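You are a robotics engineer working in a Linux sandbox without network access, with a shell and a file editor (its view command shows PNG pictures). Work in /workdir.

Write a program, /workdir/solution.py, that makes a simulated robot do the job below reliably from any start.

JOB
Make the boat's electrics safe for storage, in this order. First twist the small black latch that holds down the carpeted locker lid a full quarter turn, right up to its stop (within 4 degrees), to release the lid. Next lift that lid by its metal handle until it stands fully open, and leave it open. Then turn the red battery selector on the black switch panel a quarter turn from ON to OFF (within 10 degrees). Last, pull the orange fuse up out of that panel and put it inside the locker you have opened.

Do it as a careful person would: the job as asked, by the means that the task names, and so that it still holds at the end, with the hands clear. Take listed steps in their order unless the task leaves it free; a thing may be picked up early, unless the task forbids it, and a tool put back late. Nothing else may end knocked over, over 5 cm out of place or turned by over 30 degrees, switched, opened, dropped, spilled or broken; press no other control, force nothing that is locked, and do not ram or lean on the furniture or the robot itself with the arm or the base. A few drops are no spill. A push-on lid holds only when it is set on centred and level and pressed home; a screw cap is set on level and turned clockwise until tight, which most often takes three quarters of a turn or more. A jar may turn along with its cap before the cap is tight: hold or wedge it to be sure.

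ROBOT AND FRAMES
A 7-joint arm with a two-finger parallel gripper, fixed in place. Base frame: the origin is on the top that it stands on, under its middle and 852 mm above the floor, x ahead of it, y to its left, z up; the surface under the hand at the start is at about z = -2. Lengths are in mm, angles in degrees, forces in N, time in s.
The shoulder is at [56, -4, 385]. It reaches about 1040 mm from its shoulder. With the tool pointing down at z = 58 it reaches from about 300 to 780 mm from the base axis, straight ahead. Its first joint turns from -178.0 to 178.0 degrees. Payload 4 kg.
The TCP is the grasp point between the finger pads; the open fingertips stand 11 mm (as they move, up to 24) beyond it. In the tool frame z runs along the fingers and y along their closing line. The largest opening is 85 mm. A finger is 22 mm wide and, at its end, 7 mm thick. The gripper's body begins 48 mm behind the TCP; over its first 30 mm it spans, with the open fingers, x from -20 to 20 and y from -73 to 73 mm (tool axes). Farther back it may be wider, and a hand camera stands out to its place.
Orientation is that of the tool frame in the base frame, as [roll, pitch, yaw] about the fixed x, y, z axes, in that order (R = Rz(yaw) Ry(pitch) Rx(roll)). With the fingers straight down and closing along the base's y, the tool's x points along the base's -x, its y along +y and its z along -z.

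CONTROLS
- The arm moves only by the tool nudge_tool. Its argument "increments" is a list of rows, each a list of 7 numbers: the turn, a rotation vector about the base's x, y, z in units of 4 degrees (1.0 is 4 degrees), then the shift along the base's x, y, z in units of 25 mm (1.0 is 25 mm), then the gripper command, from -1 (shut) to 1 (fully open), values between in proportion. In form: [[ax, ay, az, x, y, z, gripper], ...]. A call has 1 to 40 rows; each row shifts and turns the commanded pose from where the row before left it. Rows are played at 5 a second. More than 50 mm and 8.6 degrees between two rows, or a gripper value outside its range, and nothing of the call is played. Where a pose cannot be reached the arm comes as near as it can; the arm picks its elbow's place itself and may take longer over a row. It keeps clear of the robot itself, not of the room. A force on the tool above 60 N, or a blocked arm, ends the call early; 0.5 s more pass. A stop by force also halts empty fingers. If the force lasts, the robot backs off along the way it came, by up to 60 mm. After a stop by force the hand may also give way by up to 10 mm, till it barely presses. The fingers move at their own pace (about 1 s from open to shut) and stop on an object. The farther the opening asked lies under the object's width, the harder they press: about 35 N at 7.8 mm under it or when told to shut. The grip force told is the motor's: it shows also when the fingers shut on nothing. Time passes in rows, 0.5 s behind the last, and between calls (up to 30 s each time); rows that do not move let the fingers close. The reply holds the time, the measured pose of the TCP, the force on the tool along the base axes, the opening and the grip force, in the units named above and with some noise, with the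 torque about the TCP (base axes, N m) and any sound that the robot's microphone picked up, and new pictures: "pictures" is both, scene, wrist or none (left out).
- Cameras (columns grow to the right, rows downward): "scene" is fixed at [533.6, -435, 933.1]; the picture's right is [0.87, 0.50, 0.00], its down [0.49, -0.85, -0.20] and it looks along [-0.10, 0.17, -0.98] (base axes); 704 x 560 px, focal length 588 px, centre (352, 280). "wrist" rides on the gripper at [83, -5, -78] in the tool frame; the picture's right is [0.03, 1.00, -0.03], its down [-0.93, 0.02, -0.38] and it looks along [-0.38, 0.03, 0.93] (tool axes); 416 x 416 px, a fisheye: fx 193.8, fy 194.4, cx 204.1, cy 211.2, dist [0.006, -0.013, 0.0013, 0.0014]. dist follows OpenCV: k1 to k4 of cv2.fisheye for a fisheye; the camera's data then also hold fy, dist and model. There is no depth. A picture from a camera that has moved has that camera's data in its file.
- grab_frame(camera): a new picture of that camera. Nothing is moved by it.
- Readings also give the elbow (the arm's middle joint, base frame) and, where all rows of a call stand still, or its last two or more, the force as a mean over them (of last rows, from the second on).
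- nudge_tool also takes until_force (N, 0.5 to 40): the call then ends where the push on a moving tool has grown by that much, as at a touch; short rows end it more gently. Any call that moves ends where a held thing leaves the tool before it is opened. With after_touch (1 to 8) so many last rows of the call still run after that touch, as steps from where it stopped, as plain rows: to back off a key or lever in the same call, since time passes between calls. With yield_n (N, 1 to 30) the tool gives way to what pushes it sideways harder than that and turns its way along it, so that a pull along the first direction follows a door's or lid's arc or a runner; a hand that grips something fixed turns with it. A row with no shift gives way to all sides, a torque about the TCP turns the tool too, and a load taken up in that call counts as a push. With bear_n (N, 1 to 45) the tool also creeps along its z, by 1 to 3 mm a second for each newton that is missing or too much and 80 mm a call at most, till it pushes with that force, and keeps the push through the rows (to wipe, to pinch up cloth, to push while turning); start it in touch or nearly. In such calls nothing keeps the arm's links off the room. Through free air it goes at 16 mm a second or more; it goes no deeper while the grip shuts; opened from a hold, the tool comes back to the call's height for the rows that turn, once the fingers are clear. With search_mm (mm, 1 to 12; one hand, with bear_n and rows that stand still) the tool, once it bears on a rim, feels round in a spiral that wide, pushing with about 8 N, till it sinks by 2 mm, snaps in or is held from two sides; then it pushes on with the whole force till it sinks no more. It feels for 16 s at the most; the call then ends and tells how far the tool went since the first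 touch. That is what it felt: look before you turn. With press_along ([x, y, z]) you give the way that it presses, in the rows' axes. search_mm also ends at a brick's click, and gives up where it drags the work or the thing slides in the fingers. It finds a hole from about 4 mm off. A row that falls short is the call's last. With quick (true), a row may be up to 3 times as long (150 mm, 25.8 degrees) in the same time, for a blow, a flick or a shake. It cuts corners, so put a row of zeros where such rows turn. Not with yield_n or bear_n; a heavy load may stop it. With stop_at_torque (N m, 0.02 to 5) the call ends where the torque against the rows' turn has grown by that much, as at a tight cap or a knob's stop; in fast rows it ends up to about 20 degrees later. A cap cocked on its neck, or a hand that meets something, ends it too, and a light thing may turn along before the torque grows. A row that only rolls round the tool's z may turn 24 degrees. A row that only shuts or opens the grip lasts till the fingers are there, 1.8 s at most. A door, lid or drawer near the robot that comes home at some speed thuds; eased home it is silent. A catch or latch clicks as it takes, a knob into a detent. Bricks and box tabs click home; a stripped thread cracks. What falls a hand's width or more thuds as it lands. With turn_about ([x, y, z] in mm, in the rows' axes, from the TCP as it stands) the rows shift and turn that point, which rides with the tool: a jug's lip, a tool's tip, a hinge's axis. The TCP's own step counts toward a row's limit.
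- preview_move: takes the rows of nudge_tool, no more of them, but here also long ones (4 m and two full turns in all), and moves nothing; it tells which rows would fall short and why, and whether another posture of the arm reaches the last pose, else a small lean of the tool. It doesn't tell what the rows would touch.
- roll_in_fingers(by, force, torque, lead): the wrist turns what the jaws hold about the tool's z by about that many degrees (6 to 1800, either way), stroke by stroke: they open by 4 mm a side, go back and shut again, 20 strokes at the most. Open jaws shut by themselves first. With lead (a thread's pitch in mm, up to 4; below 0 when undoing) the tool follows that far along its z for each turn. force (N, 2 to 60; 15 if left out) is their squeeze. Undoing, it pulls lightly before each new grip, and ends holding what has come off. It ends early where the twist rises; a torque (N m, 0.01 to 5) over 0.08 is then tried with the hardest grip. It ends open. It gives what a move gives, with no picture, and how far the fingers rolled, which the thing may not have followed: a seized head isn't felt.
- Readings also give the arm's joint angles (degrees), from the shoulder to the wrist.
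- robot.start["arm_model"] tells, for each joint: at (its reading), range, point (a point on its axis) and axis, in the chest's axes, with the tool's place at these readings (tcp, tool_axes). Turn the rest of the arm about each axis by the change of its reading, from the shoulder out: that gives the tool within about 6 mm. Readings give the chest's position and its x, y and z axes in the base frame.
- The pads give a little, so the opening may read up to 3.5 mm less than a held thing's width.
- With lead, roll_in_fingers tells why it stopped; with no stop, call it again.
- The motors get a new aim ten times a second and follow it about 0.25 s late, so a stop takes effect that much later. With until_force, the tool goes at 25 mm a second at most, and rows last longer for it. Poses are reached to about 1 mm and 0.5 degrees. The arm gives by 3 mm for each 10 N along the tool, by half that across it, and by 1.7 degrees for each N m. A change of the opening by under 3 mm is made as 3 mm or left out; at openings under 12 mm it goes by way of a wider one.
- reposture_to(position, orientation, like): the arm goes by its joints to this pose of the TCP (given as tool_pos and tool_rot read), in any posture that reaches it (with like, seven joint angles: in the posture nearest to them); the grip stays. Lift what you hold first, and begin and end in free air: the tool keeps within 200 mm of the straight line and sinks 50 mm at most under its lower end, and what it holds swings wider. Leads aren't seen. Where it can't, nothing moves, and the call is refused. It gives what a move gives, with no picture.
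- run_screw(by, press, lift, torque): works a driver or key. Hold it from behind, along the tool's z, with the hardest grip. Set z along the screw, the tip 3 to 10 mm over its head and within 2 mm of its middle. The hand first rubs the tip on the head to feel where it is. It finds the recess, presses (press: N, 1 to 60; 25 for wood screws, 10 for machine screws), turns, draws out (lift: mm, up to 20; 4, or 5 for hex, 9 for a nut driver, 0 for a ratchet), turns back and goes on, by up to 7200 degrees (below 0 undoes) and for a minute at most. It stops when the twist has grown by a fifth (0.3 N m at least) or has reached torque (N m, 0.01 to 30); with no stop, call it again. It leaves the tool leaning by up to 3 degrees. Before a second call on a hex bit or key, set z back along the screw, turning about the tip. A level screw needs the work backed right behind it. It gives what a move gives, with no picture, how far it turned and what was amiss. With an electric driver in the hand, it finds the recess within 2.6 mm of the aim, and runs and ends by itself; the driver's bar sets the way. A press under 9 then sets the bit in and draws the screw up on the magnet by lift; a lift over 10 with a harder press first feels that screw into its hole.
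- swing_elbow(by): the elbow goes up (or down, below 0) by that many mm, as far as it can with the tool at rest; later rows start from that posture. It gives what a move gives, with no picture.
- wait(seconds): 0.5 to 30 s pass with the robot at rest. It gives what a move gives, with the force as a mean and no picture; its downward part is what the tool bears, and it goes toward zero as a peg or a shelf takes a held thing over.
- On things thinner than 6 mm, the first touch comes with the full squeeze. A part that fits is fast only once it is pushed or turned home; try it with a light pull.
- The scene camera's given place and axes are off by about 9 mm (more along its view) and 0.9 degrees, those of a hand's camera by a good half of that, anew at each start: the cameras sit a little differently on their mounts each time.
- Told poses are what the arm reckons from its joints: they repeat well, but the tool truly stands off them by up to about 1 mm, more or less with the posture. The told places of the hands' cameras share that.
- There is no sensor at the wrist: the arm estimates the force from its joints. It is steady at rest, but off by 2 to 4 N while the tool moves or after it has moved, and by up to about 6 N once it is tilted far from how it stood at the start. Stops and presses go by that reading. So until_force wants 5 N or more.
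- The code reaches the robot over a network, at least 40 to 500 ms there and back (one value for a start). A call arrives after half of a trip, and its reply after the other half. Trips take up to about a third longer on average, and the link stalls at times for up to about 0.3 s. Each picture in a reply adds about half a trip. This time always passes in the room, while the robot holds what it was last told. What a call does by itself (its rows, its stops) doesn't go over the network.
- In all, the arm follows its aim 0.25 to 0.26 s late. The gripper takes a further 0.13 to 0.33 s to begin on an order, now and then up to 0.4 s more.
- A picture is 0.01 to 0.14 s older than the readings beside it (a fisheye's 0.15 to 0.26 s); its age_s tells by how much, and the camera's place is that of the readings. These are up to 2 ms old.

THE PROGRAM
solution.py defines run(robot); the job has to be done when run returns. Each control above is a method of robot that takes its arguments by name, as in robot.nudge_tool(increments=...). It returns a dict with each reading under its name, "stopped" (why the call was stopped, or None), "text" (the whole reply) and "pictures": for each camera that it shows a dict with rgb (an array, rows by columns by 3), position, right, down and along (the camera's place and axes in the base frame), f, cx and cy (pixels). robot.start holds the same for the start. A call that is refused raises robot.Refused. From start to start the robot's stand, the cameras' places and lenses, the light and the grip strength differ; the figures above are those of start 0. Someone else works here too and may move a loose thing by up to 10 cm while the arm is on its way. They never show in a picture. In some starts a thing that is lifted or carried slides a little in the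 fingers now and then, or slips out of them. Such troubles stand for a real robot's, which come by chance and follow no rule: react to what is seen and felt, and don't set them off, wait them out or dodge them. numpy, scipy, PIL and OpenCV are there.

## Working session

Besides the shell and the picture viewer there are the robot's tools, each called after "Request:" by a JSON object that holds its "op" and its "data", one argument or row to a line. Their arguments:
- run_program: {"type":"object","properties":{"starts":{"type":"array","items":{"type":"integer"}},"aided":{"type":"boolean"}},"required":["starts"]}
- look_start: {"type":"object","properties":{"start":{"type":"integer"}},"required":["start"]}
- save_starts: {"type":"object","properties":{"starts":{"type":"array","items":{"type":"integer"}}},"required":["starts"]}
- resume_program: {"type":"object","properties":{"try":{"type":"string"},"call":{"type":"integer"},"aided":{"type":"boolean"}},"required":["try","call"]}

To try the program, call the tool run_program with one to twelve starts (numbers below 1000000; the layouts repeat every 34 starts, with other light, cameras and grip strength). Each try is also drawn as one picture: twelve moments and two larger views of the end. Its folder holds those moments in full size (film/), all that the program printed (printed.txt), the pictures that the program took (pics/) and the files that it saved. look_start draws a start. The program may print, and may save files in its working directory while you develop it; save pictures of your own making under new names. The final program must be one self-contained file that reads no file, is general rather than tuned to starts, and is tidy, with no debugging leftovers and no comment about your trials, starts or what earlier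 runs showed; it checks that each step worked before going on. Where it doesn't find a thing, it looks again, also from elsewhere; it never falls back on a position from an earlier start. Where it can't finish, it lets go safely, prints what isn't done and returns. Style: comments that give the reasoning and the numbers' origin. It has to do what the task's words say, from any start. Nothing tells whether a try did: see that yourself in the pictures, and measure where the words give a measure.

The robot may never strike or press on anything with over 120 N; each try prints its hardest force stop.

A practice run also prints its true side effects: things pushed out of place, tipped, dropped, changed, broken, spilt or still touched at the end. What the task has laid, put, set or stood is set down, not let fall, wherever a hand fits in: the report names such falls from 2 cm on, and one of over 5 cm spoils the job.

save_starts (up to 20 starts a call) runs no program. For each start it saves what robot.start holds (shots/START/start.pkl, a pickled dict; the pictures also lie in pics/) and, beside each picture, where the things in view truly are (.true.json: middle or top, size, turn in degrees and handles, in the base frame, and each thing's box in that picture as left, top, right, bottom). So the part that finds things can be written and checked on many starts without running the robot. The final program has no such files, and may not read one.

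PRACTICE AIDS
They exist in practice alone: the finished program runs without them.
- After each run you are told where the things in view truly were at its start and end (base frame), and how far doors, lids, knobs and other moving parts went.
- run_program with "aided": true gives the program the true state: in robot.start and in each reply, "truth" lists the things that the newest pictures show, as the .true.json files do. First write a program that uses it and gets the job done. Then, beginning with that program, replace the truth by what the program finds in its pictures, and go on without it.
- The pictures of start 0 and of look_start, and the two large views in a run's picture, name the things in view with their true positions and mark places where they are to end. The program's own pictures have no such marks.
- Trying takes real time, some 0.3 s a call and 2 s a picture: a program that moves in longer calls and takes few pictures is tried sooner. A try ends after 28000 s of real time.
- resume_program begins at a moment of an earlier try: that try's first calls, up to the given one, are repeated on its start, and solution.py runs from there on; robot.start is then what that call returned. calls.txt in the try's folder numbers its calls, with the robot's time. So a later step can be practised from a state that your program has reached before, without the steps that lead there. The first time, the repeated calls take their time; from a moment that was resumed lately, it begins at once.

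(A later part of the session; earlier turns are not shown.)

View /workdir/dev/m0.png

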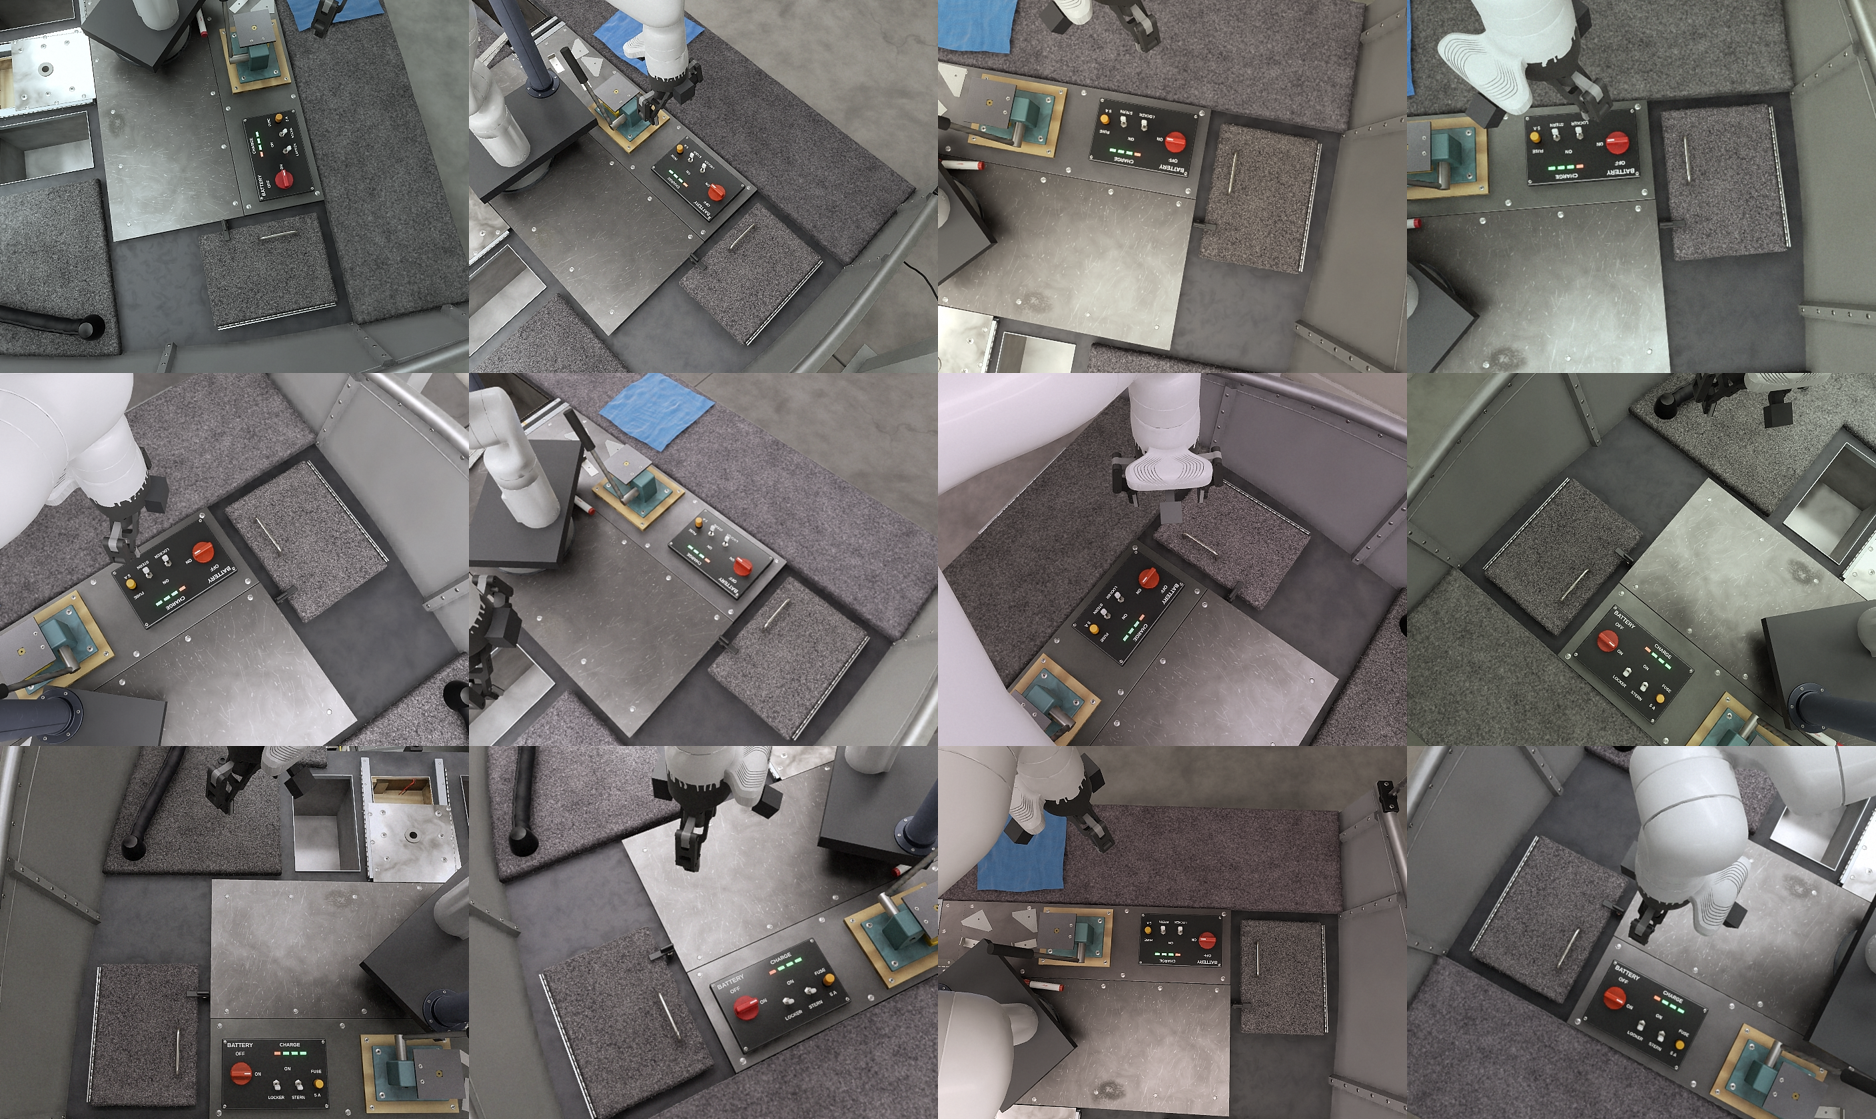

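View /workdir/dev/m1.png

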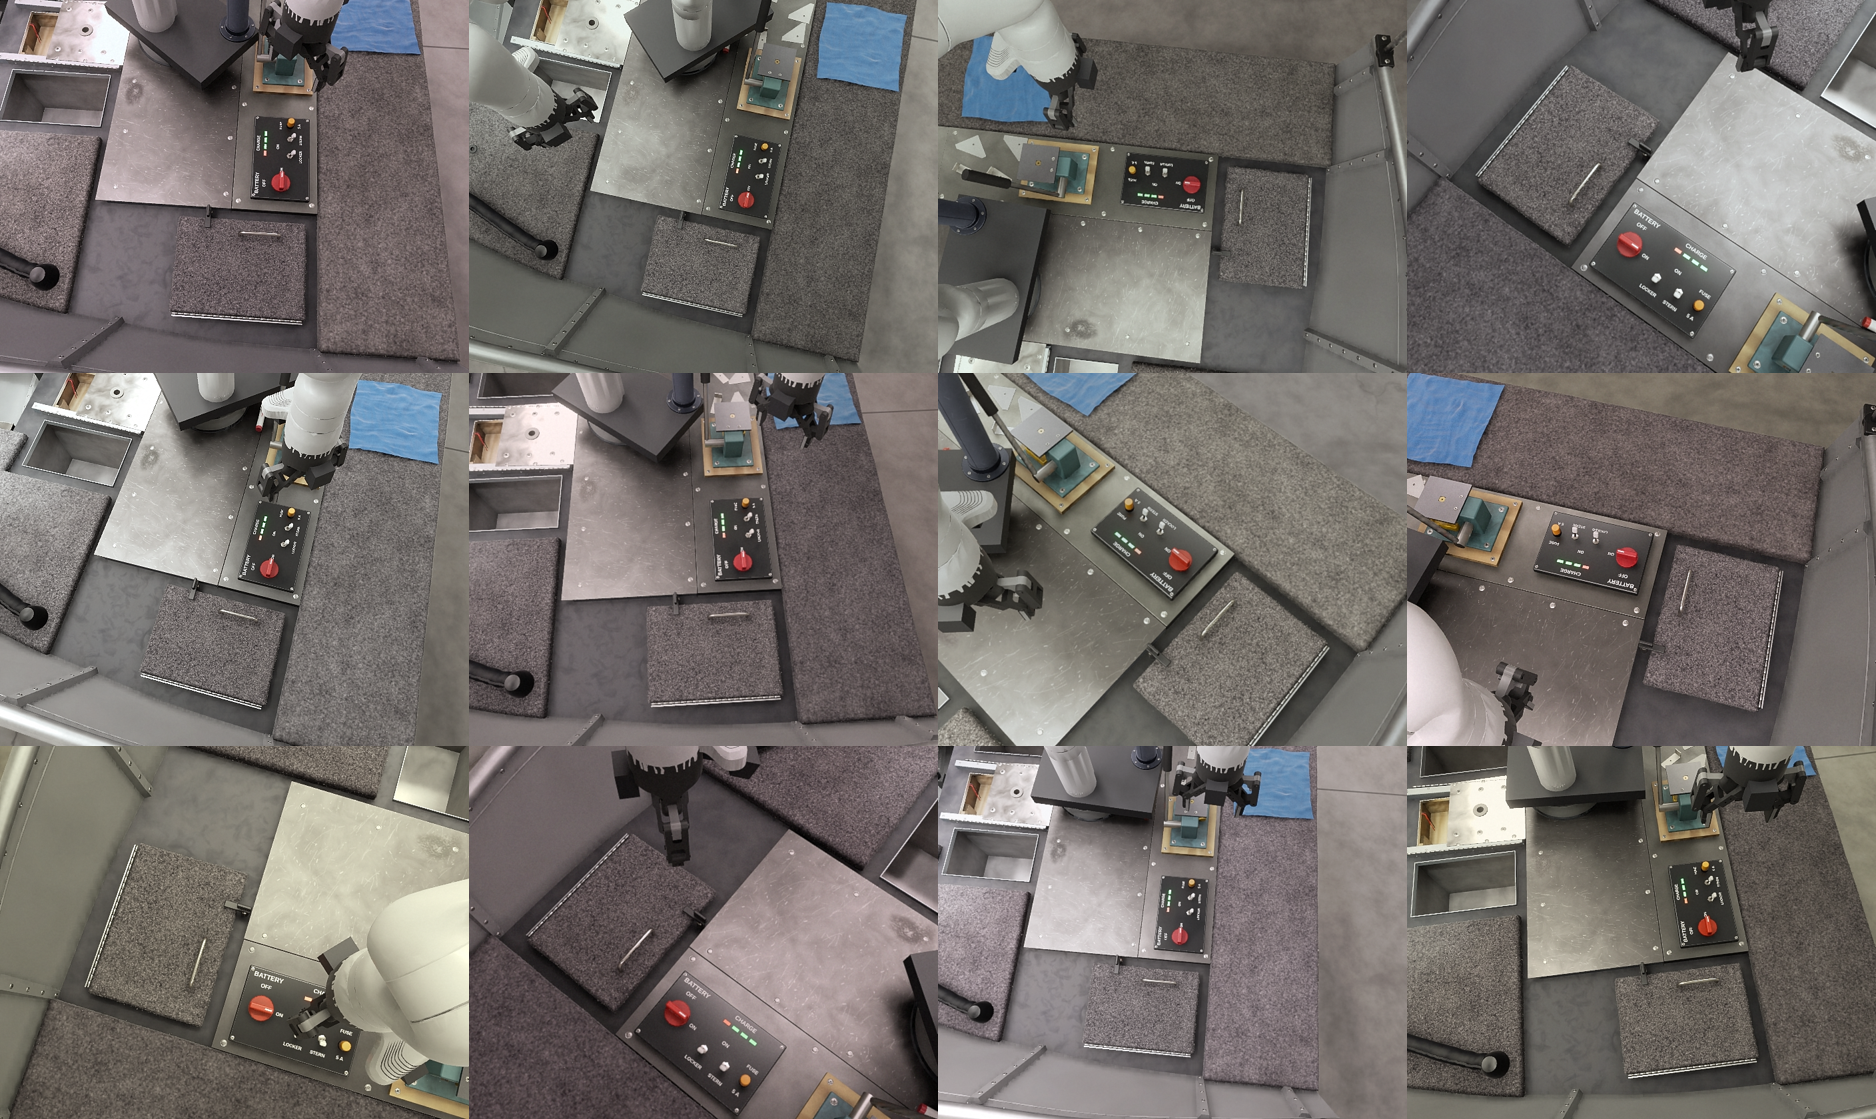

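View /workdir/dev/m2.png

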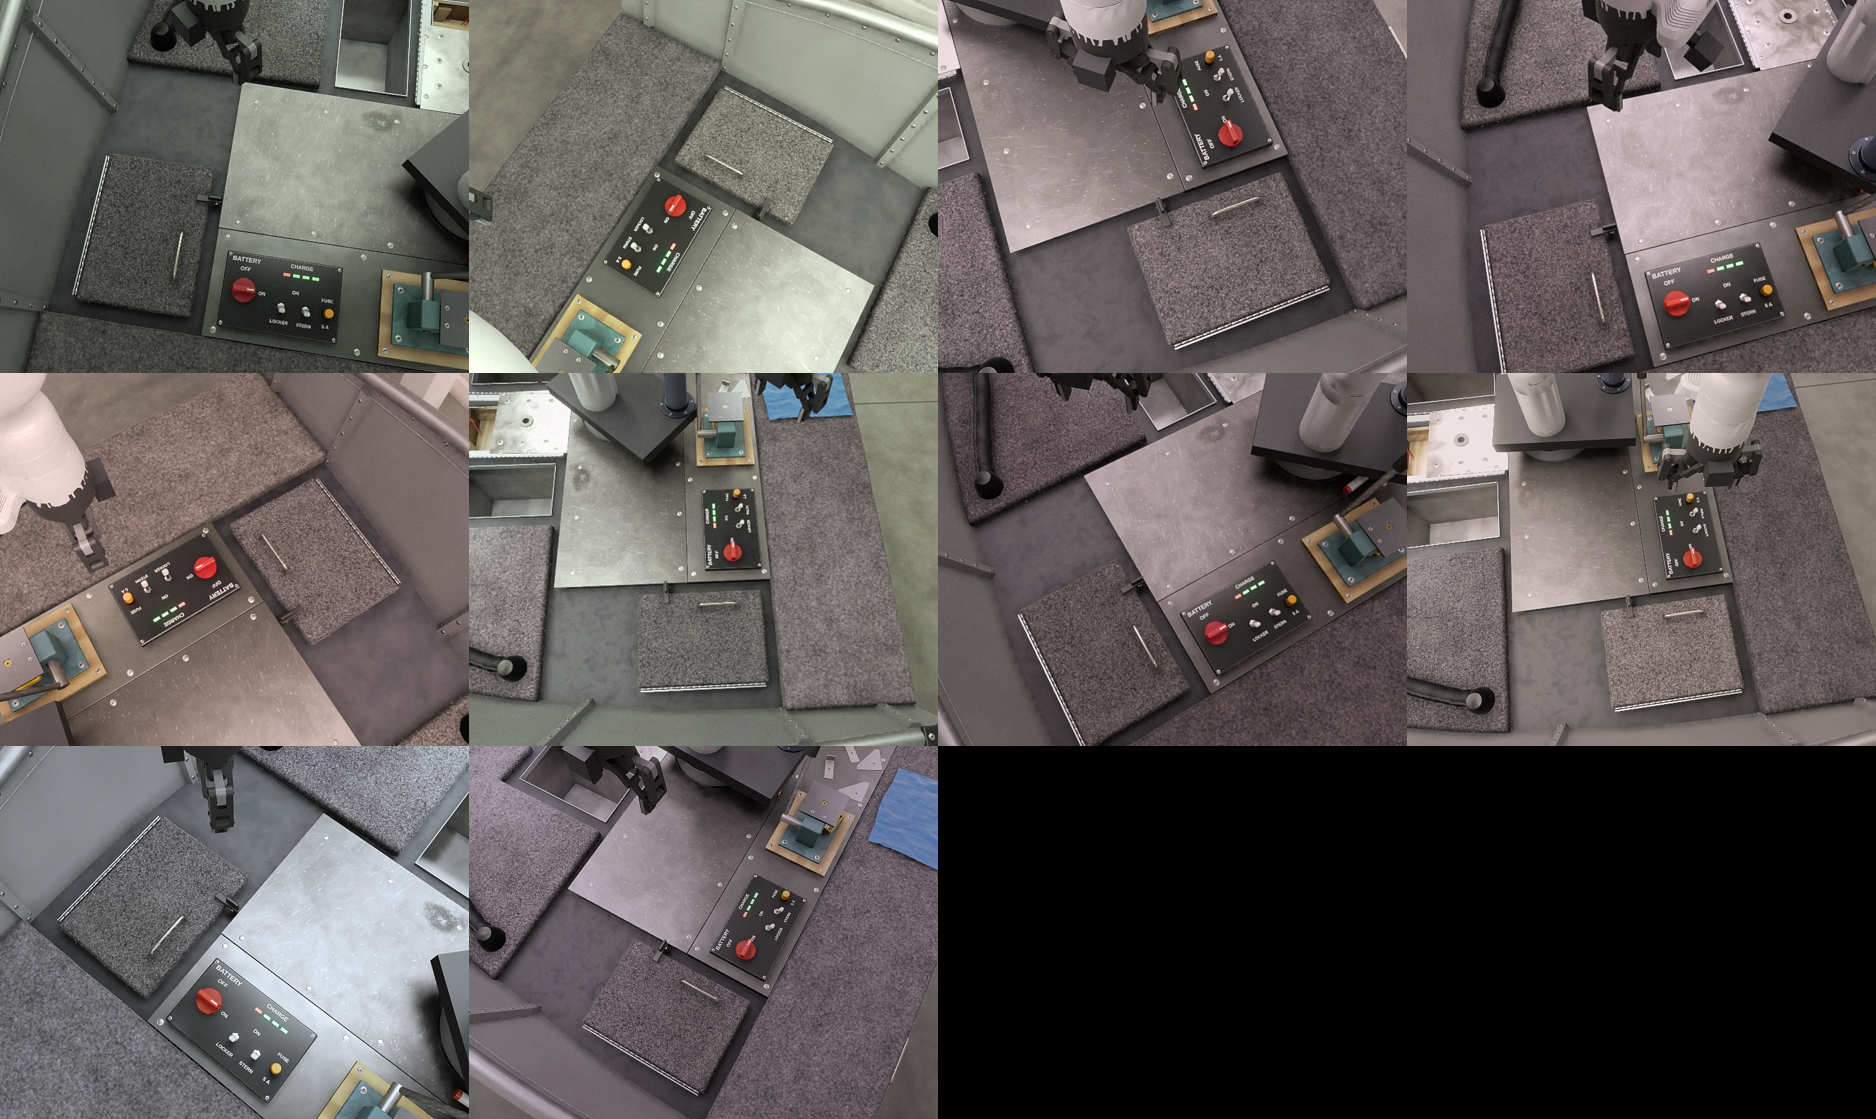

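```bash
cd /workdir && python3 -c "
from PIL import Image
im=Image.open('shots/9/pics/000_scene.png').crop((80,240,600,560)).resize((1560,960),Image.LANCZOS); im.save('dev/a.png')"
```

```text
(no output)
```

View /workdir/dev/a.png

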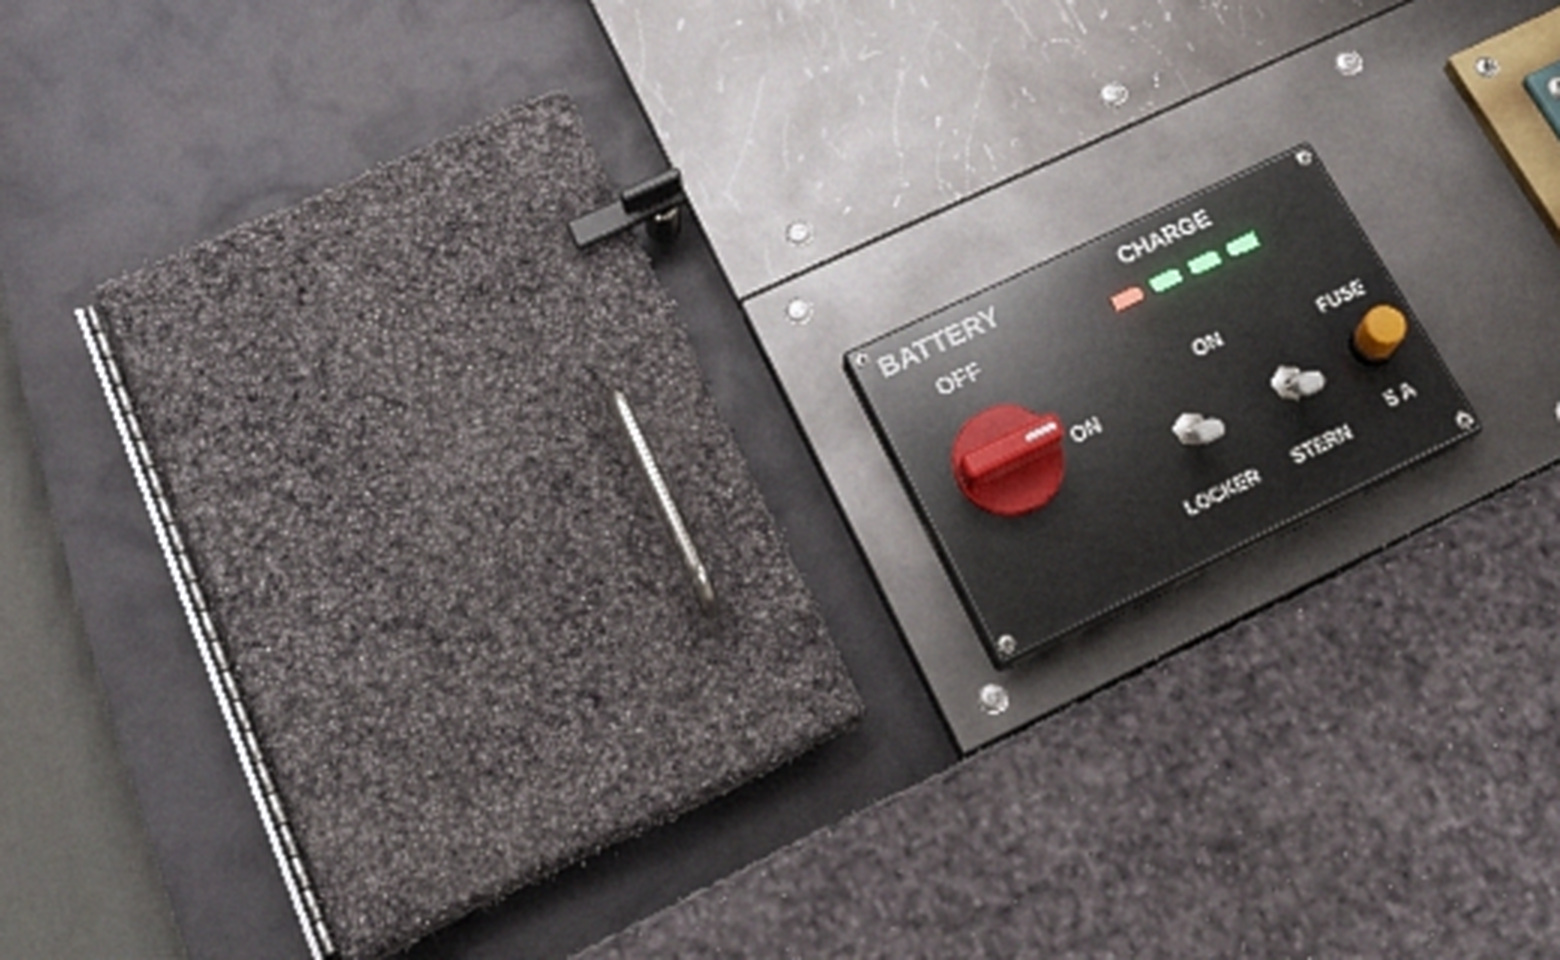

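```bash
cd /workdir && cat > dev/lib.py <<'E'
import numpy as np, pickle, cv2
from scipy.spatial.transform import Rotation as Rot
UP=np.array([0,0,1.])
def unit(v): v=np.asarray(v,float); return v/np.linalg.norm(v)
def turn(axis,deg): return Rot.from_rotvec(unit(axis)*np.radians(deg)).as_matrix()
def down(x):
    x=unit(x); return np.column_stack([x,np.cross(-UP,x),-UP])
class Arm:
    def __init__(s,robot):
        s.robot=robot; s.r=robot.start; s.grip=min(1,s.r['gripper_width']/42.5-1); s.shots=[]
        if s.r['grasp_force']>5: s.grip=-1
    @property
    def p(s): return np.array(s.r['tool_pos'],float)
    @property
    def R(s): return Rot.from_euler('xyz',s.r['tool_rot'],degrees=True).as_matrix()
    def rows(s,poses):
        p,R=s.p,s.R; out=[]
        for q,Q in poses:
            out.append([*(np.degrees(Rot.from_matrix(Q@R.T).as_rotvec())/4),*((q-p)/25),s.grip]); p,R=q,Q
        return [[float(x) for x in r] for r in out]
    def play(s,rows,**kw):
        for i in range(0,len(rows),40):
            s.r=s.robot.nudge_tool(increments=rows[i:i+40],**kw)
            if s.r['stopped']: print('STOP',s.r['stopped']); break
        return s.r
    def line(s,q,Q=None,step=30,dstep=7):
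        p,R=s.p,s.R; Q=R if Q is None else Q
        w=Rot.from_matrix(Q@R.T).as_rotvec()
        n=int(max(1,np.ceil(np.linalg.norm(q-p)/step),np.ceil(np.degrees(np.linalg.norm(w))/dstep)))
        return [(p+(q-p)*k/n,Rot.from_rotvec(w*k/n).as_matrix()@R) for k in range(1,n+1)]
    def move(s,q,Q=None,step=30,dstep=7,**kw):
        return s.play(s.rows(s.line(q,Q,step,dstep)),**kw)
    def jaws(s,w):
        s.grip=float(np.clip(w/42.5-1,-1,1)); return s.play([[0,0,0,0,0,0,s.grip]])
    def look(s,cam='wrist',tag=''):
        s.r=s.robot.nudge_tool(increments=[[0,0,0,0,0,0,s.grip]],pictures=cam)
        d=dict(s.r); d['tag']=tag; s.shots.append(d); pickle.dump(s.shots,open('shots.pkl','wb'))
        return s.r
    def say(s,tag):
        r=s.r; print(tag,r['t'],r['tool_pos'],r['tool_rot'],'F',r['contact_force'],'T',r['wrist_torque'],'w',r['gripper_width'],r['grasp_force'],'J',r['joint angles'],r['stopped'])
def truth(r): return {t['name']:t for t in r['truth']}
def frame(T):
    o=np.array(T['deck locker lid']['pivot'],float)
    d=np.array(T['orange fuse']['centre'])-o
    ang=np.arctan2(d[1],d[0])-np.arctan2(465,105)
    a=np.array([np.cos(ang),np.sin(ang),0]); u=np.cross(UP,a)
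    return o,a,u
E
cat > dev/e1.py <<'E'
def run(robot):
    A=Arm(robot); print(type(robot.start['truth']))
    T=truth(robot.start); o,a,u=frame(T)
    W=lambda x,y,z:o+a*x+u*y+UP*z
    q=W(60,380,250); R=down(-u)
    az=np.degrees(np.arctan2(q[1],q[0]-60))
    A.r=robot.reposture_to(position=q.tolist(),orientation=Rot.from_matrix(R).as_euler('xyz',degrees=True).tolist(),like=[az,25,0,95,0,60,0])
    print(A.r['text'])
    A.look('both','high')
    A.move(W(85,380,120),R); A.say('p'); A.look('wrist','panel')
    A.move(W(-80,231,70),R); A.say('l'); A.look('wrist','latch'); print(A.r['text'])
    A.move(W(-80,231,70),down(a)); A.say('l'); A.look('wrist','latch')
    A.move(W(-130,231,55),down(a)); A.say('l'); A.look('wrist','latch')
    A.move(W(40,179,80),down(a)); A.say('h'); A.look('wrist','handle')
    A.move(W(40,179,80),R); A.say('h'); A.look('wrist','handle')
    A.jaws(8); A.say('j');A.look('both','shut'); A.jaws(85)
    A.move(W(85,309,80),R); A.say('b'); A.look('wrist','bat')
    A.move(W(85,309,80),down(a)); A.say('b'); A.look('wrist','bat')
    A.move(W(105,465,80),down(a)); A.say('b'); A.look('both','fuse')
E
cat dev/lib.py dev/e1.py > solution.py
```

```text
(no output)
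```

Request:
{"op": "run_program", "data": {
  "starts": [0],
  "aided": true
}}

```text
start 0: the program ran to its end; ended at 41 s after 23 calls; force stops 0; side effects: locker lid was not taken as far as it goes; picture: runs/003_start0/film.png
truly, at the start (base frame, mm): locker latch middle [459.0, -363.0, 7.0], turned to 0.0 degrees (shut 0.0, open 90.0); deck locker lid middle [593.0, -393.0, -11.0], turned to -0.0 degrees (shut 0.0, open 100.0); battery switch middle [524.0, -189.0, 18.0], turned to 90.0 degrees (shut 0.0, open 90.0); orange fuse middle [435.0, -59.0, 22.0], turned 132.0 degrees; rivet setter lever middle [221.0, 54.0, 163.0], turned to -0.0 degrees (shut 0.0, open 45.0); stern lamp switch middle [465.0, -85.0, 25.0], turned to -0.0 degrees (shut 0.0, open 36.0); locker lamp switch middle [495.0, -118.0, 25.0], turned to -0.0 degrees (shut 0.0, open 36.0)
truly, at the end (base frame, mm): locker latch middle [459.0, -363.0, 7.0], turned to 0.0 degrees (shut 0.0, open 90.0); deck locker lid middle [593.0, -393.0, -11.0], turned to -0.0 degrees (shut 0.0, open 100.0); battery switch middle [524.0, -189.0, 18.0], turned to 90.0 degrees (shut 0.0, open 90.0); orange fuse middle [435.0, -59.0, 22.0], turned 132.0 degrees; stern lamp switch middle [465.0, -85.0, 25.0], turned to -0.0 degrees (shut 0.0, open 36.0); locker lamp switch middle [495.0, -118.0, 25.0], turned to -0.0 degrees (shut 0.0, open 36.0); spent mandrel middle [294.0, 118.0, 17.0], turned 108.0 degrees; spent mandrel middle [287.0, 115.0, 17.0], turned 118.0 degrees; mandrel tray middle [279.0, 112.0, 20.0], turned 111.0 degrees; rivet setter lever middle [221.0, 54.0, 163.0], turned to -0.0 degrees (shut 0.0, open 45.0); gusset plate middle [226.0, 226.0,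 -7.0], turned 121.0 degrees; lift tab middle [172.0, 191.0, 1.0], turned 80.0 degrees; marker pen middle [97.0, 105.0, 1.0], turned 134.0 degrees; blue rag middle [357.0, 362.0, -1.0], its own corners [[532.0, 362.0, -1.0], [364.0, 532.0, -1.0], [191.0, 364.0, -1.0], [359.0, 194.0, -1.0]], 100% lying open
truly, parts that move: locker latch turns from 0 (shut) to 90 (open) degrees: 0 at the start, 0 to 0 on the way, 0 at the end; deck locker lid turns from 0 (shut) to 100 (open) degrees: -0 at the start, -0 to -0 on the way, -0 at the end; battery switch turns from 0 (shut) to 90 (open) degrees: 90 at the start, 90 to 90 on the way, 90 at the end; rivet setter lever turns from 0 (shut) to 45 (open) degrees: -0 at the start, -0 to -0 on the way, -0 at the end; stern lamp switch turns from 0 (shut) to 36 (open) degrees: -0 at the start, -0 to -0 on the way, -0 at the end; locker lamp switch turns from 0 (shut) to 36 (open) degrees: -0 at the start, -0 to -0 on the way, -0 at the end
<class 'list'>
t: 8.3
tool_pos: [457.8, -152.2, 245.5]
tool_rot: [179.9, 0.0, -48.4]
contact_force: [-0.5, -0.1, 0.1]
wrist_torque: [0.0, -0.06, 0.02]
gripper_width: 85.1
grasp_force: 0.1
joint angles: [-11.4, 26.7, 13.5, 104.6, -7.9, 49.6, -19.8]
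elbow: [246.1, -42.8, 759.9]
chest position: [0.0, -0.1, 384.8]
chest axes: [[1.0, 0.0, 0.0], [0.0, 1.0, 0.0], [0.0, 0.0, 1.0]]
p 10.8 [477.4, -135.4, 116.1] [179.8, 0.1, -48.4] F [0.6, -0.6, -0.2] T [-0.15, 0.26, 0.06] w 85.1 0.1 J [-11.5, 42.1, 9.8, 108.0, -12.6, 31.1, -18.8] None
l 13.8 [452.1, -356.8, 65.7] [-179.6, 0.1, -48.3] F [-1.5, 0.0, -0.7] T [-0.14, -0.3, 0.02] w 85.1 0.1 J [-38.8, 54.7, 6.6, 88.9, -9.7, 37.0, 2.1] None
t: 14.6
tool_pos: [451.9, -356.6, 66.1]
tool_rot: [-179.7, 0.0, -48.3]
contact_force: [-0.4, 0.4, -1.0]
mean force: [-0.38, 0.39, -1.01]
wrist_torque: [-0.1, -0.12, 0.0]
gripper_width: 85.1
grasp_force: 0.2
joint angles: [-38.6, 54.6, 6.7, 89.2, -9.7, 36.8, 1.9]
elbow: [325.0, -218.0, 628.0]
joints allow a turn about the tool's z of: [220.0, -230.0]
chest position: [0.0, -0.1, 384.8]
chest axes: [[1.0, 0.0, 0.0], [0.0, 1.0, 0.0], [0.0, 0.0, 1.0]]
l 17.8 [453.6, -356.5, 66.0] [179.9, 0.0, 41.8] F [-0.4, -0.6, -0.8] T [0.08, 0.06, 0.01] w 85.1 0.1 J [-51.1, 56.1, -15.1, 88.4, 20.5, 38.2, 68.0] None
l 19.6 [414.8, -389.6, 50.6] [179.9, -0.2, 41.7] F [-1.2, -0.3, -1.0] T [-0.02, -0.17, -0.05] w 85.1 0.1 J [-56.8, 57.5, -15.1, 89.2, 21.6, 36.1, 72.6] None
h 22.4 [577.4, -315.9, 76.3] [180.0, 0.2, 41.7] F [-0.1, -0.9, -1.3] T [0.04, 0.12, -0.06] w 85.1 0.1 J [-38.7, 62.1, -15.2, 69.3, 17.6, 50.8, 61.8] None
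h 26.5 [576.0, -316.1, 75.4] [-179.7, -0.1, -48.3] F [-0.5, -0.3, -0.9] T [0.11, 0.07, 0.1] w 85.1 0.2 J [-28.8, 60.6, 6.1, 70.5, -7.4, 49.1, -11.6] None
j 29.1 [575.7, -316.2, 75.0] [-179.7, 0.0, -48.1] F [-0.5, -0.3, -0.8] T [0.09, 0.06, 0.1] w 8.5 0.1 J [-28.8, 60.7, 6.1, 70.5, -7.4, 49.1, -11.5] None
b 33.5 [524.4, -188.4, 76.1] [179.8, -0.3, -48.2] F [-0.8, -0.3, -1.6] T [-0.01, 0.04, -0.05] w 85.1 0.1 J [-18.0, 51.2, 6.5, 95.8, -8.7, 33.4, -18.8] None
b 37.6 [524.6, -188.7, 76.1] [-179.9, 0.2, 41.8] F [0.4, 0.5, -0.4] T [-0.05, 0.15, 0.07] w 85.1 0.0 J [-31.8, 52.9, -15.7, 94.7, 21.9, 35.7, 45.9] None
b 40.2 [434.3, -58.8, 76.2] [179.9, -0.2, 41.6] F [0.0, -0.7, -0.8] T [0.14, -0.02, 0.05] w 85.1 0.1 J [-15.6, 44.5, -9.0, 120.0, 22.0, 16.7, 29.7] None
```

```bash
cd /workdir && ls runs/* runs/003_start0/pics && cat runs/003_start0/calls.txt | head -40 && cat > dev/mont.py <<'E'
import sys,pickle,numpy as np,cv2
from PIL import Image
S=pickle.load(open(sys.argv[1]+'/shots.pkl','rb'))
cam=sys.argv[2]; idx=[int(x) for x in sys.argv[3].split(',')] if len(sys.argv)>3 and sys.argv[3]!='all' else range(len(S))
sc=float(sys.argv[4]) if len(sys.argv)>4 else 1.0
nc=int(sys.argv[5]) if len(sys.argv)>5 else 3
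ims=[]
for i in idx:
    if cam in S[i]['pictures']:
        im=cv2.resize(S[i]['pictures'][cam]['rgb'],None,fx=sc,fy=sc,interpolation=cv2.INTER_CUBIC if sc>1 else cv2.INTER_AREA)
        cv2.putText(im,f"{i} {S[i].get('tag','')}",(5,18),0,0.6,(255,255,0),1); ims.append(im)
while len(ims)%nc: ims.append(ims[0]*0)
Image.fromarray(np.vstack([np.hstack(ims[i:i+nc]) for i in range(0,len(ims),nc)])).save('/workdir/dev/a.png')
E
python3 dev/mont.py runs/003_start0 wrist 1,2,3,4,5,6 1.5
```

```text
runs/003_start0:
calls.txt
film
film.png
pics
printed.txt
shots.pkl
solution.py

runs/003_start0/pics:
000_scene.json
000_scene.png
000_wrist.json
000_wrist.png
003_scene.json
003_scene.png
003_wrist.json
003_wrist.png
005_wrist.json
005_wrist.png
007_wrist.json
007_wrist.png
010_wrist.json
010_wrist.png
013_wrist.json
013_wrist.png
015_wrist.json
015_wrist.png
018_wrist.json
018_wrist.png
020_scene.json
020_scene.png
020_wrist.json
020_wrist.png
023_wrist.json
023_wrist.png
026_wrist.json
026_wrist.png
028_scene.json
028_scene.png
028_wrist.json
028_wrist.png
1 8.3 s reposture_to
2 9.1 s nudge_tool
3 10.8 s nudge_tool
4 11.6 s nudge_tool
5 13.8 s nudge_tool
6 14.6 s nudge_tool
7 17.8 s nudge_tool
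8 18.6 s nudge_tool
9 19.6 s nudge_tool
10 20.4 s nudge_tool
11 22.4 s nudge_tool
12 23.2 s nudge_tool
13 26.5 s nudge_tool
14 27.2 s nudge_tool
15 29.1 s nudge_tool
16 29.9 s nudge_tool
17 32.0 s nudge_tool
18 33.5 s nudge_tool
19 34.4 s nudge_tool
20 37.6 s nudge_tool
21 38.4 s nudge_tool
22 40.2 s nudge_tool
23 41.0 s nudge_tool
```

View /workdir/dev/a.png

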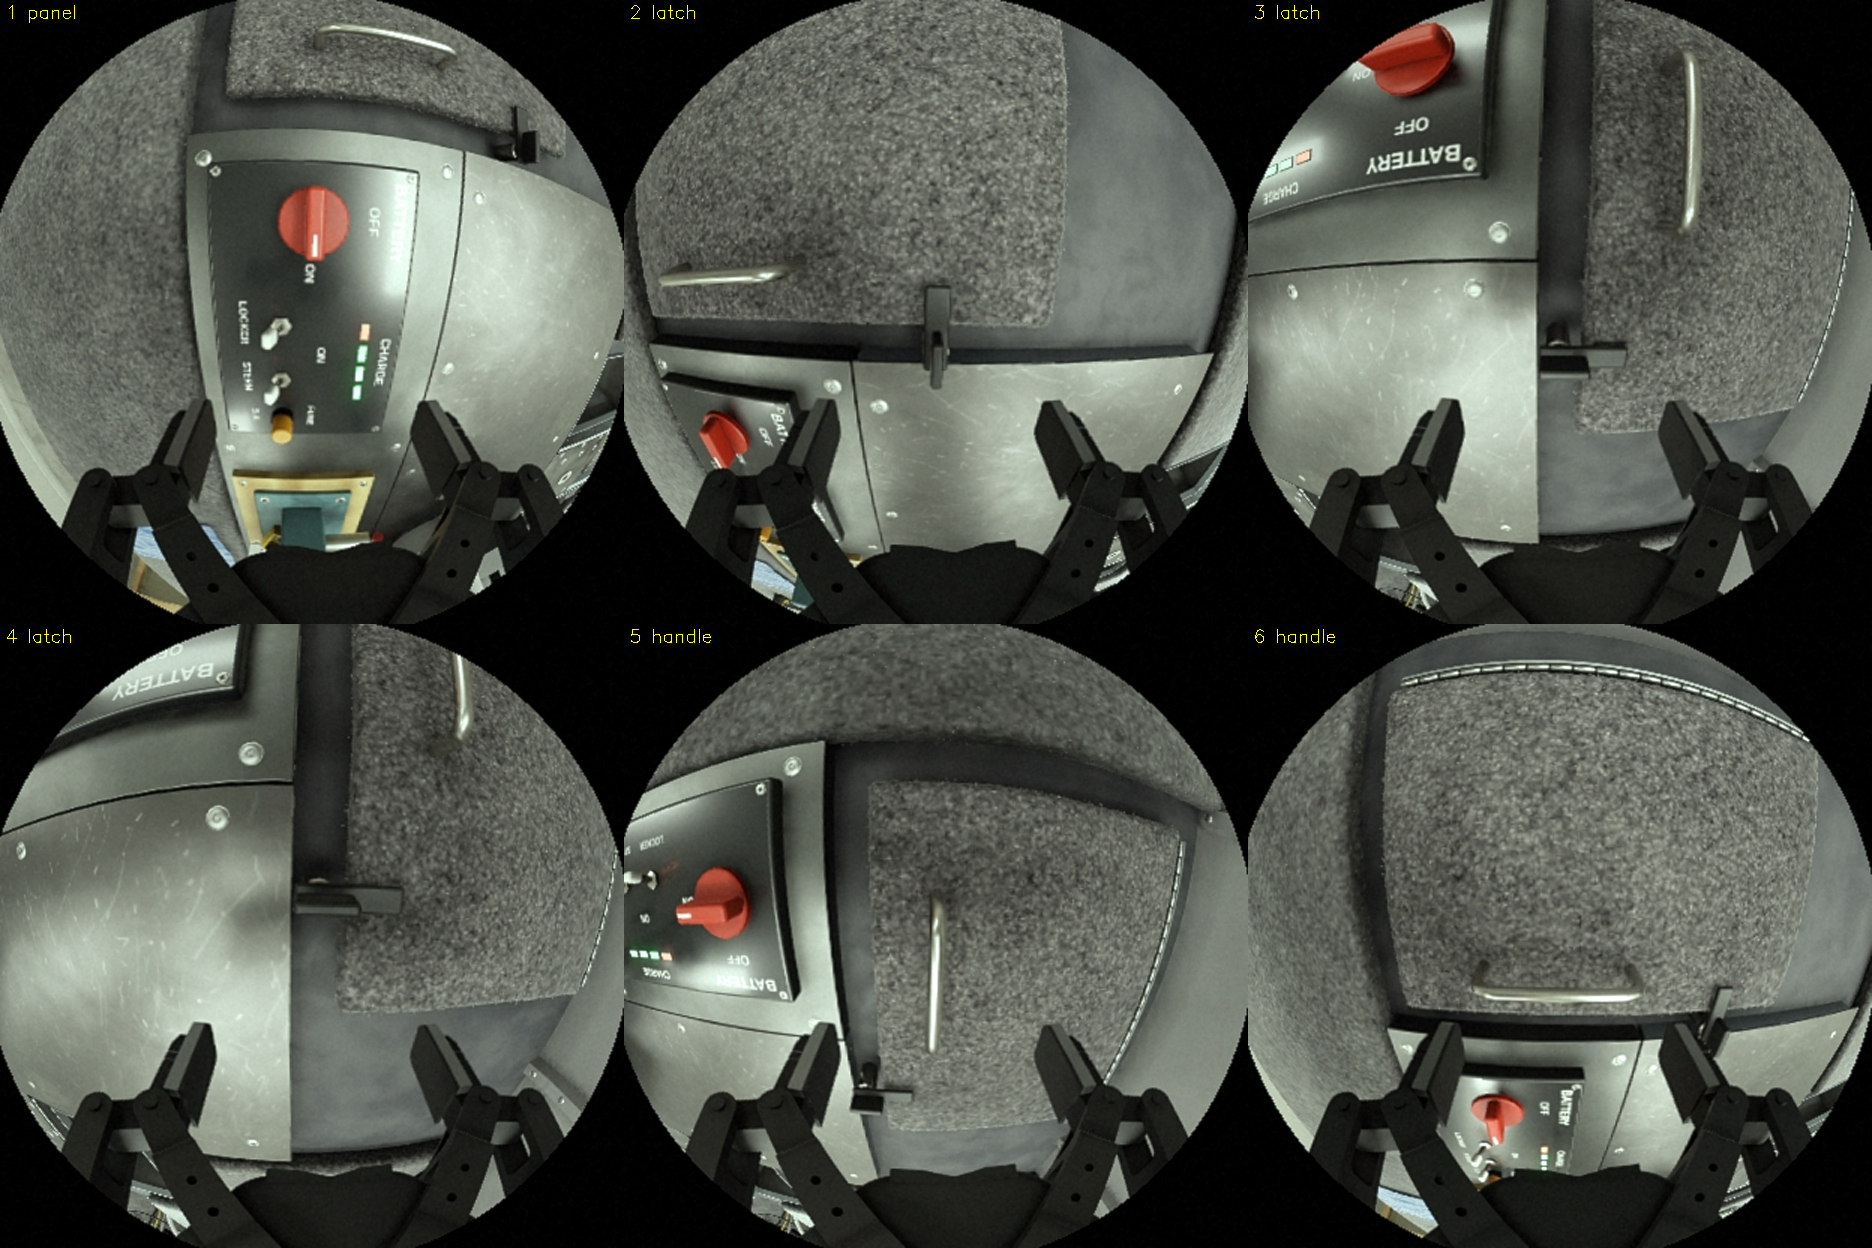

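```bash
cd /workdir && cat > dev/vis.py <<'E'
import numpy as np, cv2, pickle, json
from PIL import Image
import sys; sys.path.insert(0,'/workdir/dev')
from lib import *
def project(c,P):
    d=np.asarray(P,float)-c['position']; x,y,z=d@c['right'],d@c['down'],d@c['along']
    if c.get('model')=='fisheye':
        r=np.hypot(x,y)+1e-9; t=np.arctan2(r,z); k=c['dist']; s=t*(1+k[0]*t**2+k[1]*t**4+k[2]*t**6+k[3]*t**8)/r
    else: s=1/z
    return np.stack([c['cx']+c['f']*x*s,c['cy']+c.get('fy',c['f'])*y*s],-1)
def ray(c,px):
    px=np.asarray(px,float)
    x=(px[...,0]-c['cx'])/c['f']; y=(px[...,1]-c['cy'])/c.get('fy',c['f']); z=np.ones_like(x)
    if c.get('model')=='fisheye':
        td=np.hypot(x,y)+1e-9; t=td.copy(); k=c['dist']
        for _ in range(8): t=td/(1+k[0]*t**2+k[1]*t**4+k[2]*t**6+k[3]*t**8)
        x,y,z=x/td*np.sin(t),y/td*np.sin(t),np.cos(t)
    d=x[...,None]*c['right']+y[...,None]*c['down']+z[...,None]*c['along']
    return d/np.linalg.norm(d,axis=-1,keepdims=True)
def ortho(c,F,ar,ur,z,res=0.25,grid=10):
    o,a,u=F
    U,A=np.meshgrid(np.arange(ur[0],ur[1],res),np.arange(ar[0],ar[1],res))
    P=o+A[...,None]*a+U[...,None]*u+UP*z
    px=project(c,P).astype(np.float32)
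    im=cv2.remap(c['rgb'],px[...,0],px[...,1],cv2.INTER_CUBIC)
    if grid:
        for g in range(int(np.ceil(ur[0]/grid))*grid,int(ur[1]),grid):
            x=int(round((g-ur[0])/res)); cv2.putText(im,str(g),(x-10,10),0,0.35,(255,255,0))
            for h in range(int(np.ceil(ar[0]/grid))*grid,int(ar[1]),grid):
                y=int(round((h-ar[0])/res)); cv2.circle(im,(x,y),1,(0,255,255),-1); cv2.putText(im,str(h),(0,y+3),0,0.35,(255,255,0))
    return im
def save(im,n='a'): Image.fromarray(im).save(f'/workdir/dev/{n}.png')
def tile(ims,nc):
    h=max(i.shape[0] for i in ims); w=max(i.shape[1] for i in ims)
    ims=[np.pad(i,((0,h-i.shape[0]+2),(0,w-i.shape[1]+2),(0,0))) for i in ims]
    while len(ims)%nc: ims.append(ims[0]*0)
    return np.vstack([np.hstack(ims[i:i+nc]) for i in range(0,len(ims),nc)])
def true0(s):
    T={}
    for c in ('wrist','scene'):
        for t in json.load(open(f'/workdir/shots/{s}/pics/000_{c}.true.json'))['things']: T[t['name']]=t
    return T
E
python3 - <<'E'
import sys; sys.path.insert(0,'/workdir/dev')
from vis import *
S=pickle.load(open('/workdir/runs/003_start0/shots.pkl','rb')); F=frame(true0(0))
ims=[ortho(S[i]['pictures']['wrist'],F,(-110,-50),(180,265),12,0.15) for i in (2,3,4)]
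ims+=[ortho(S[i]['pictures']['wrist'],F,(55,115),(270,355),24,0.15) for i in (1,8,9)]
save(tile(ims,3))
for s in (0,1,2,3):
    d=pickle.load(open(f'/workdir/shots/{s}/start.pkl','rb')); c=d['pictures']['wrist']
    R=Rot.from_euler('xyz',d['tool_rot'],degrees=True).as_matrix()
    print(R.T@(c['position']-d['tool_pos']),R.T@c['along'],c['f'],c['fy'],c['cx'],c['cy'],c['dist'])
E
```

```text
[ 82.8  -5.8 -78.3] [-0.377   0.0358  0.9256] 193.8 194.4 204.1 211.2 [ 0.006  -0.013   0.0013  0.0014]
[ 81.20703217   4.09265735 -76.99297424] [-0.44726582 -0.038879    0.8935335 ] 193.4 194.0 213.7 214.7 [ 0.0165 -0.0062  0.0009  0.0009]
[ 84.0599312   -7.00708987 -77.25340548] [-0.48125526 -0.05037487  0.87516138] 193.0 193.6 220.5 204.8 [ 0.0046 -0.0066  0.0002  0.0013]
[ 85.26220798   0.54905043 -78.54893019] [-0.453891    0.02530514  0.89069355] 187.0 187.6 200.7 205.2 [0.0095 0.0051 0.002  0.0015]
```

View /workdir/dev/a.png

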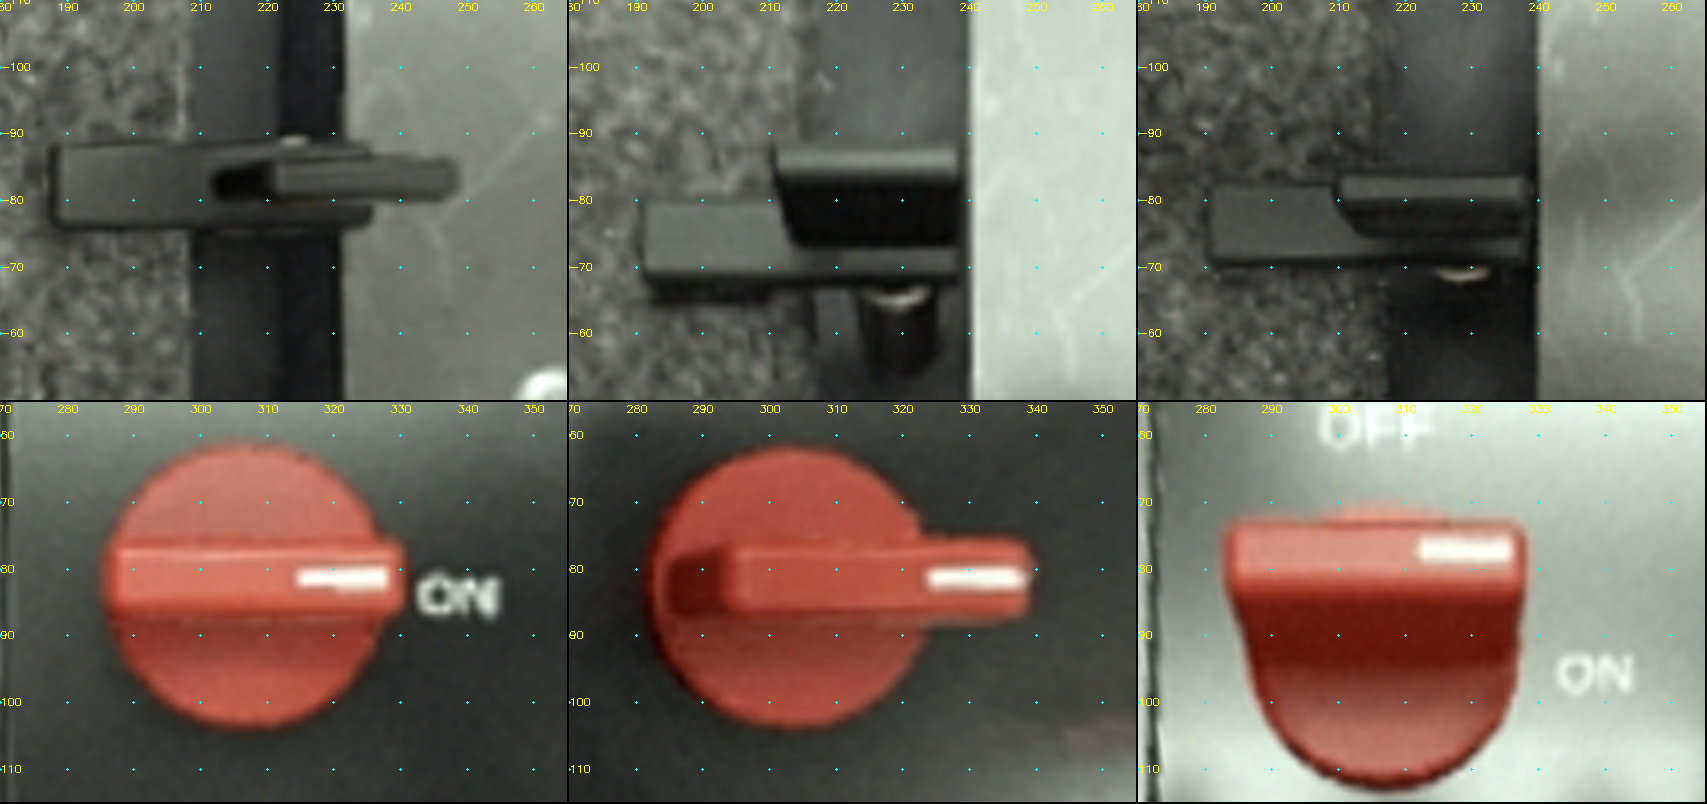

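```bash
cd /workdir && cat > dev/e2.py <<'E'
def run(robot):
    A=Arm(robot)
    T=truth(robot.start); o,a,u=frame(T)
    W=lambda x,y,z:o+a*x+u*y+UP*z
    def now(n):
        t=truth(A.r).get(n); return t and t['now']
    def loc(v): v=np.array(v); return np.round([v@a,v@u,v[2]],2)
    q=W(-80,231,200); R=down(-u)
    az=np.degrees(np.arctan2(q[1],q[0]-60))
    A.r=robot.reposture_to(position=q.tolist(),orientation=Rot.from_matrix(R).as_euler('xyz',degrees=True).tolist(),like=[az,35,0,90,0,55,0])
    A.jaws(30)
    A.move(W(-80,231,70),R); A.look('wrist','above'); 
    A.move(W(-80,231,37),R,step=8,until_force=8); A.say('down')
    A.jaws(0); A.say('grip'); A.look('wrist','grip')
    for ang in (10,30,50,70,80,85,88,91,94,97):
        A.move(W(-80,231,37),turn(UP,ang)@R,dstep=3); print(ang,now('locker latch'),end=' '); A.say('t')
        if abs(A.r['wrist_torque'][2])>1.2: break
    A.look('wrist','turned'); print(now('locker latch'))
    A.jaws(25); A.move(W(-80,231,100),down(a)); A.look('wrist','after'); print(now('locker latch'))
    # lid
    def pose(th,phi,back=0):
        h=o+turn(a,th)@(a*40+u*179+UP*32); Q=turn(a,phi)@down(a)
        return h-Q[:,2]*(12+back),Q
    A.move(*pose(0,-35,50)); A.look('wrist','pre')
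    A.move(*pose(0,-35),step=8,until_force=8); A.say('at'); A.jaws(0); A.say('grip'); A.look('both','grip')
    for th in range(5,65,5):
        A.move(*pose(th,min(-35+th,-10)),step=8); A.look('wrist',f'th{th}')
        print(th,now('deck locker lid'),loc(A.r['contact_force']),loc(A.r['wrist_torque']),end=' '); A.say('')
    for th in (70,80,90,100):
        for phi in (10,0,-5,-10,-15,-20,-25,-30):
            r=robot.preview_move(increments=A.rows([pose(th,phi)])); print(th,phi,r['text'][:200].replace('\n',' | '))
            if th==70 and phi==10: print(r.keys())
    A.look('both','60')
    A.jaws(20); A.look('both','open'); print(now('deck locker lid')); A.say('open')
    A.jaws(0); A.say('shut')
E
cat dev/lib.py dev/e2.py > solution.py
```

```text
(no output)
```

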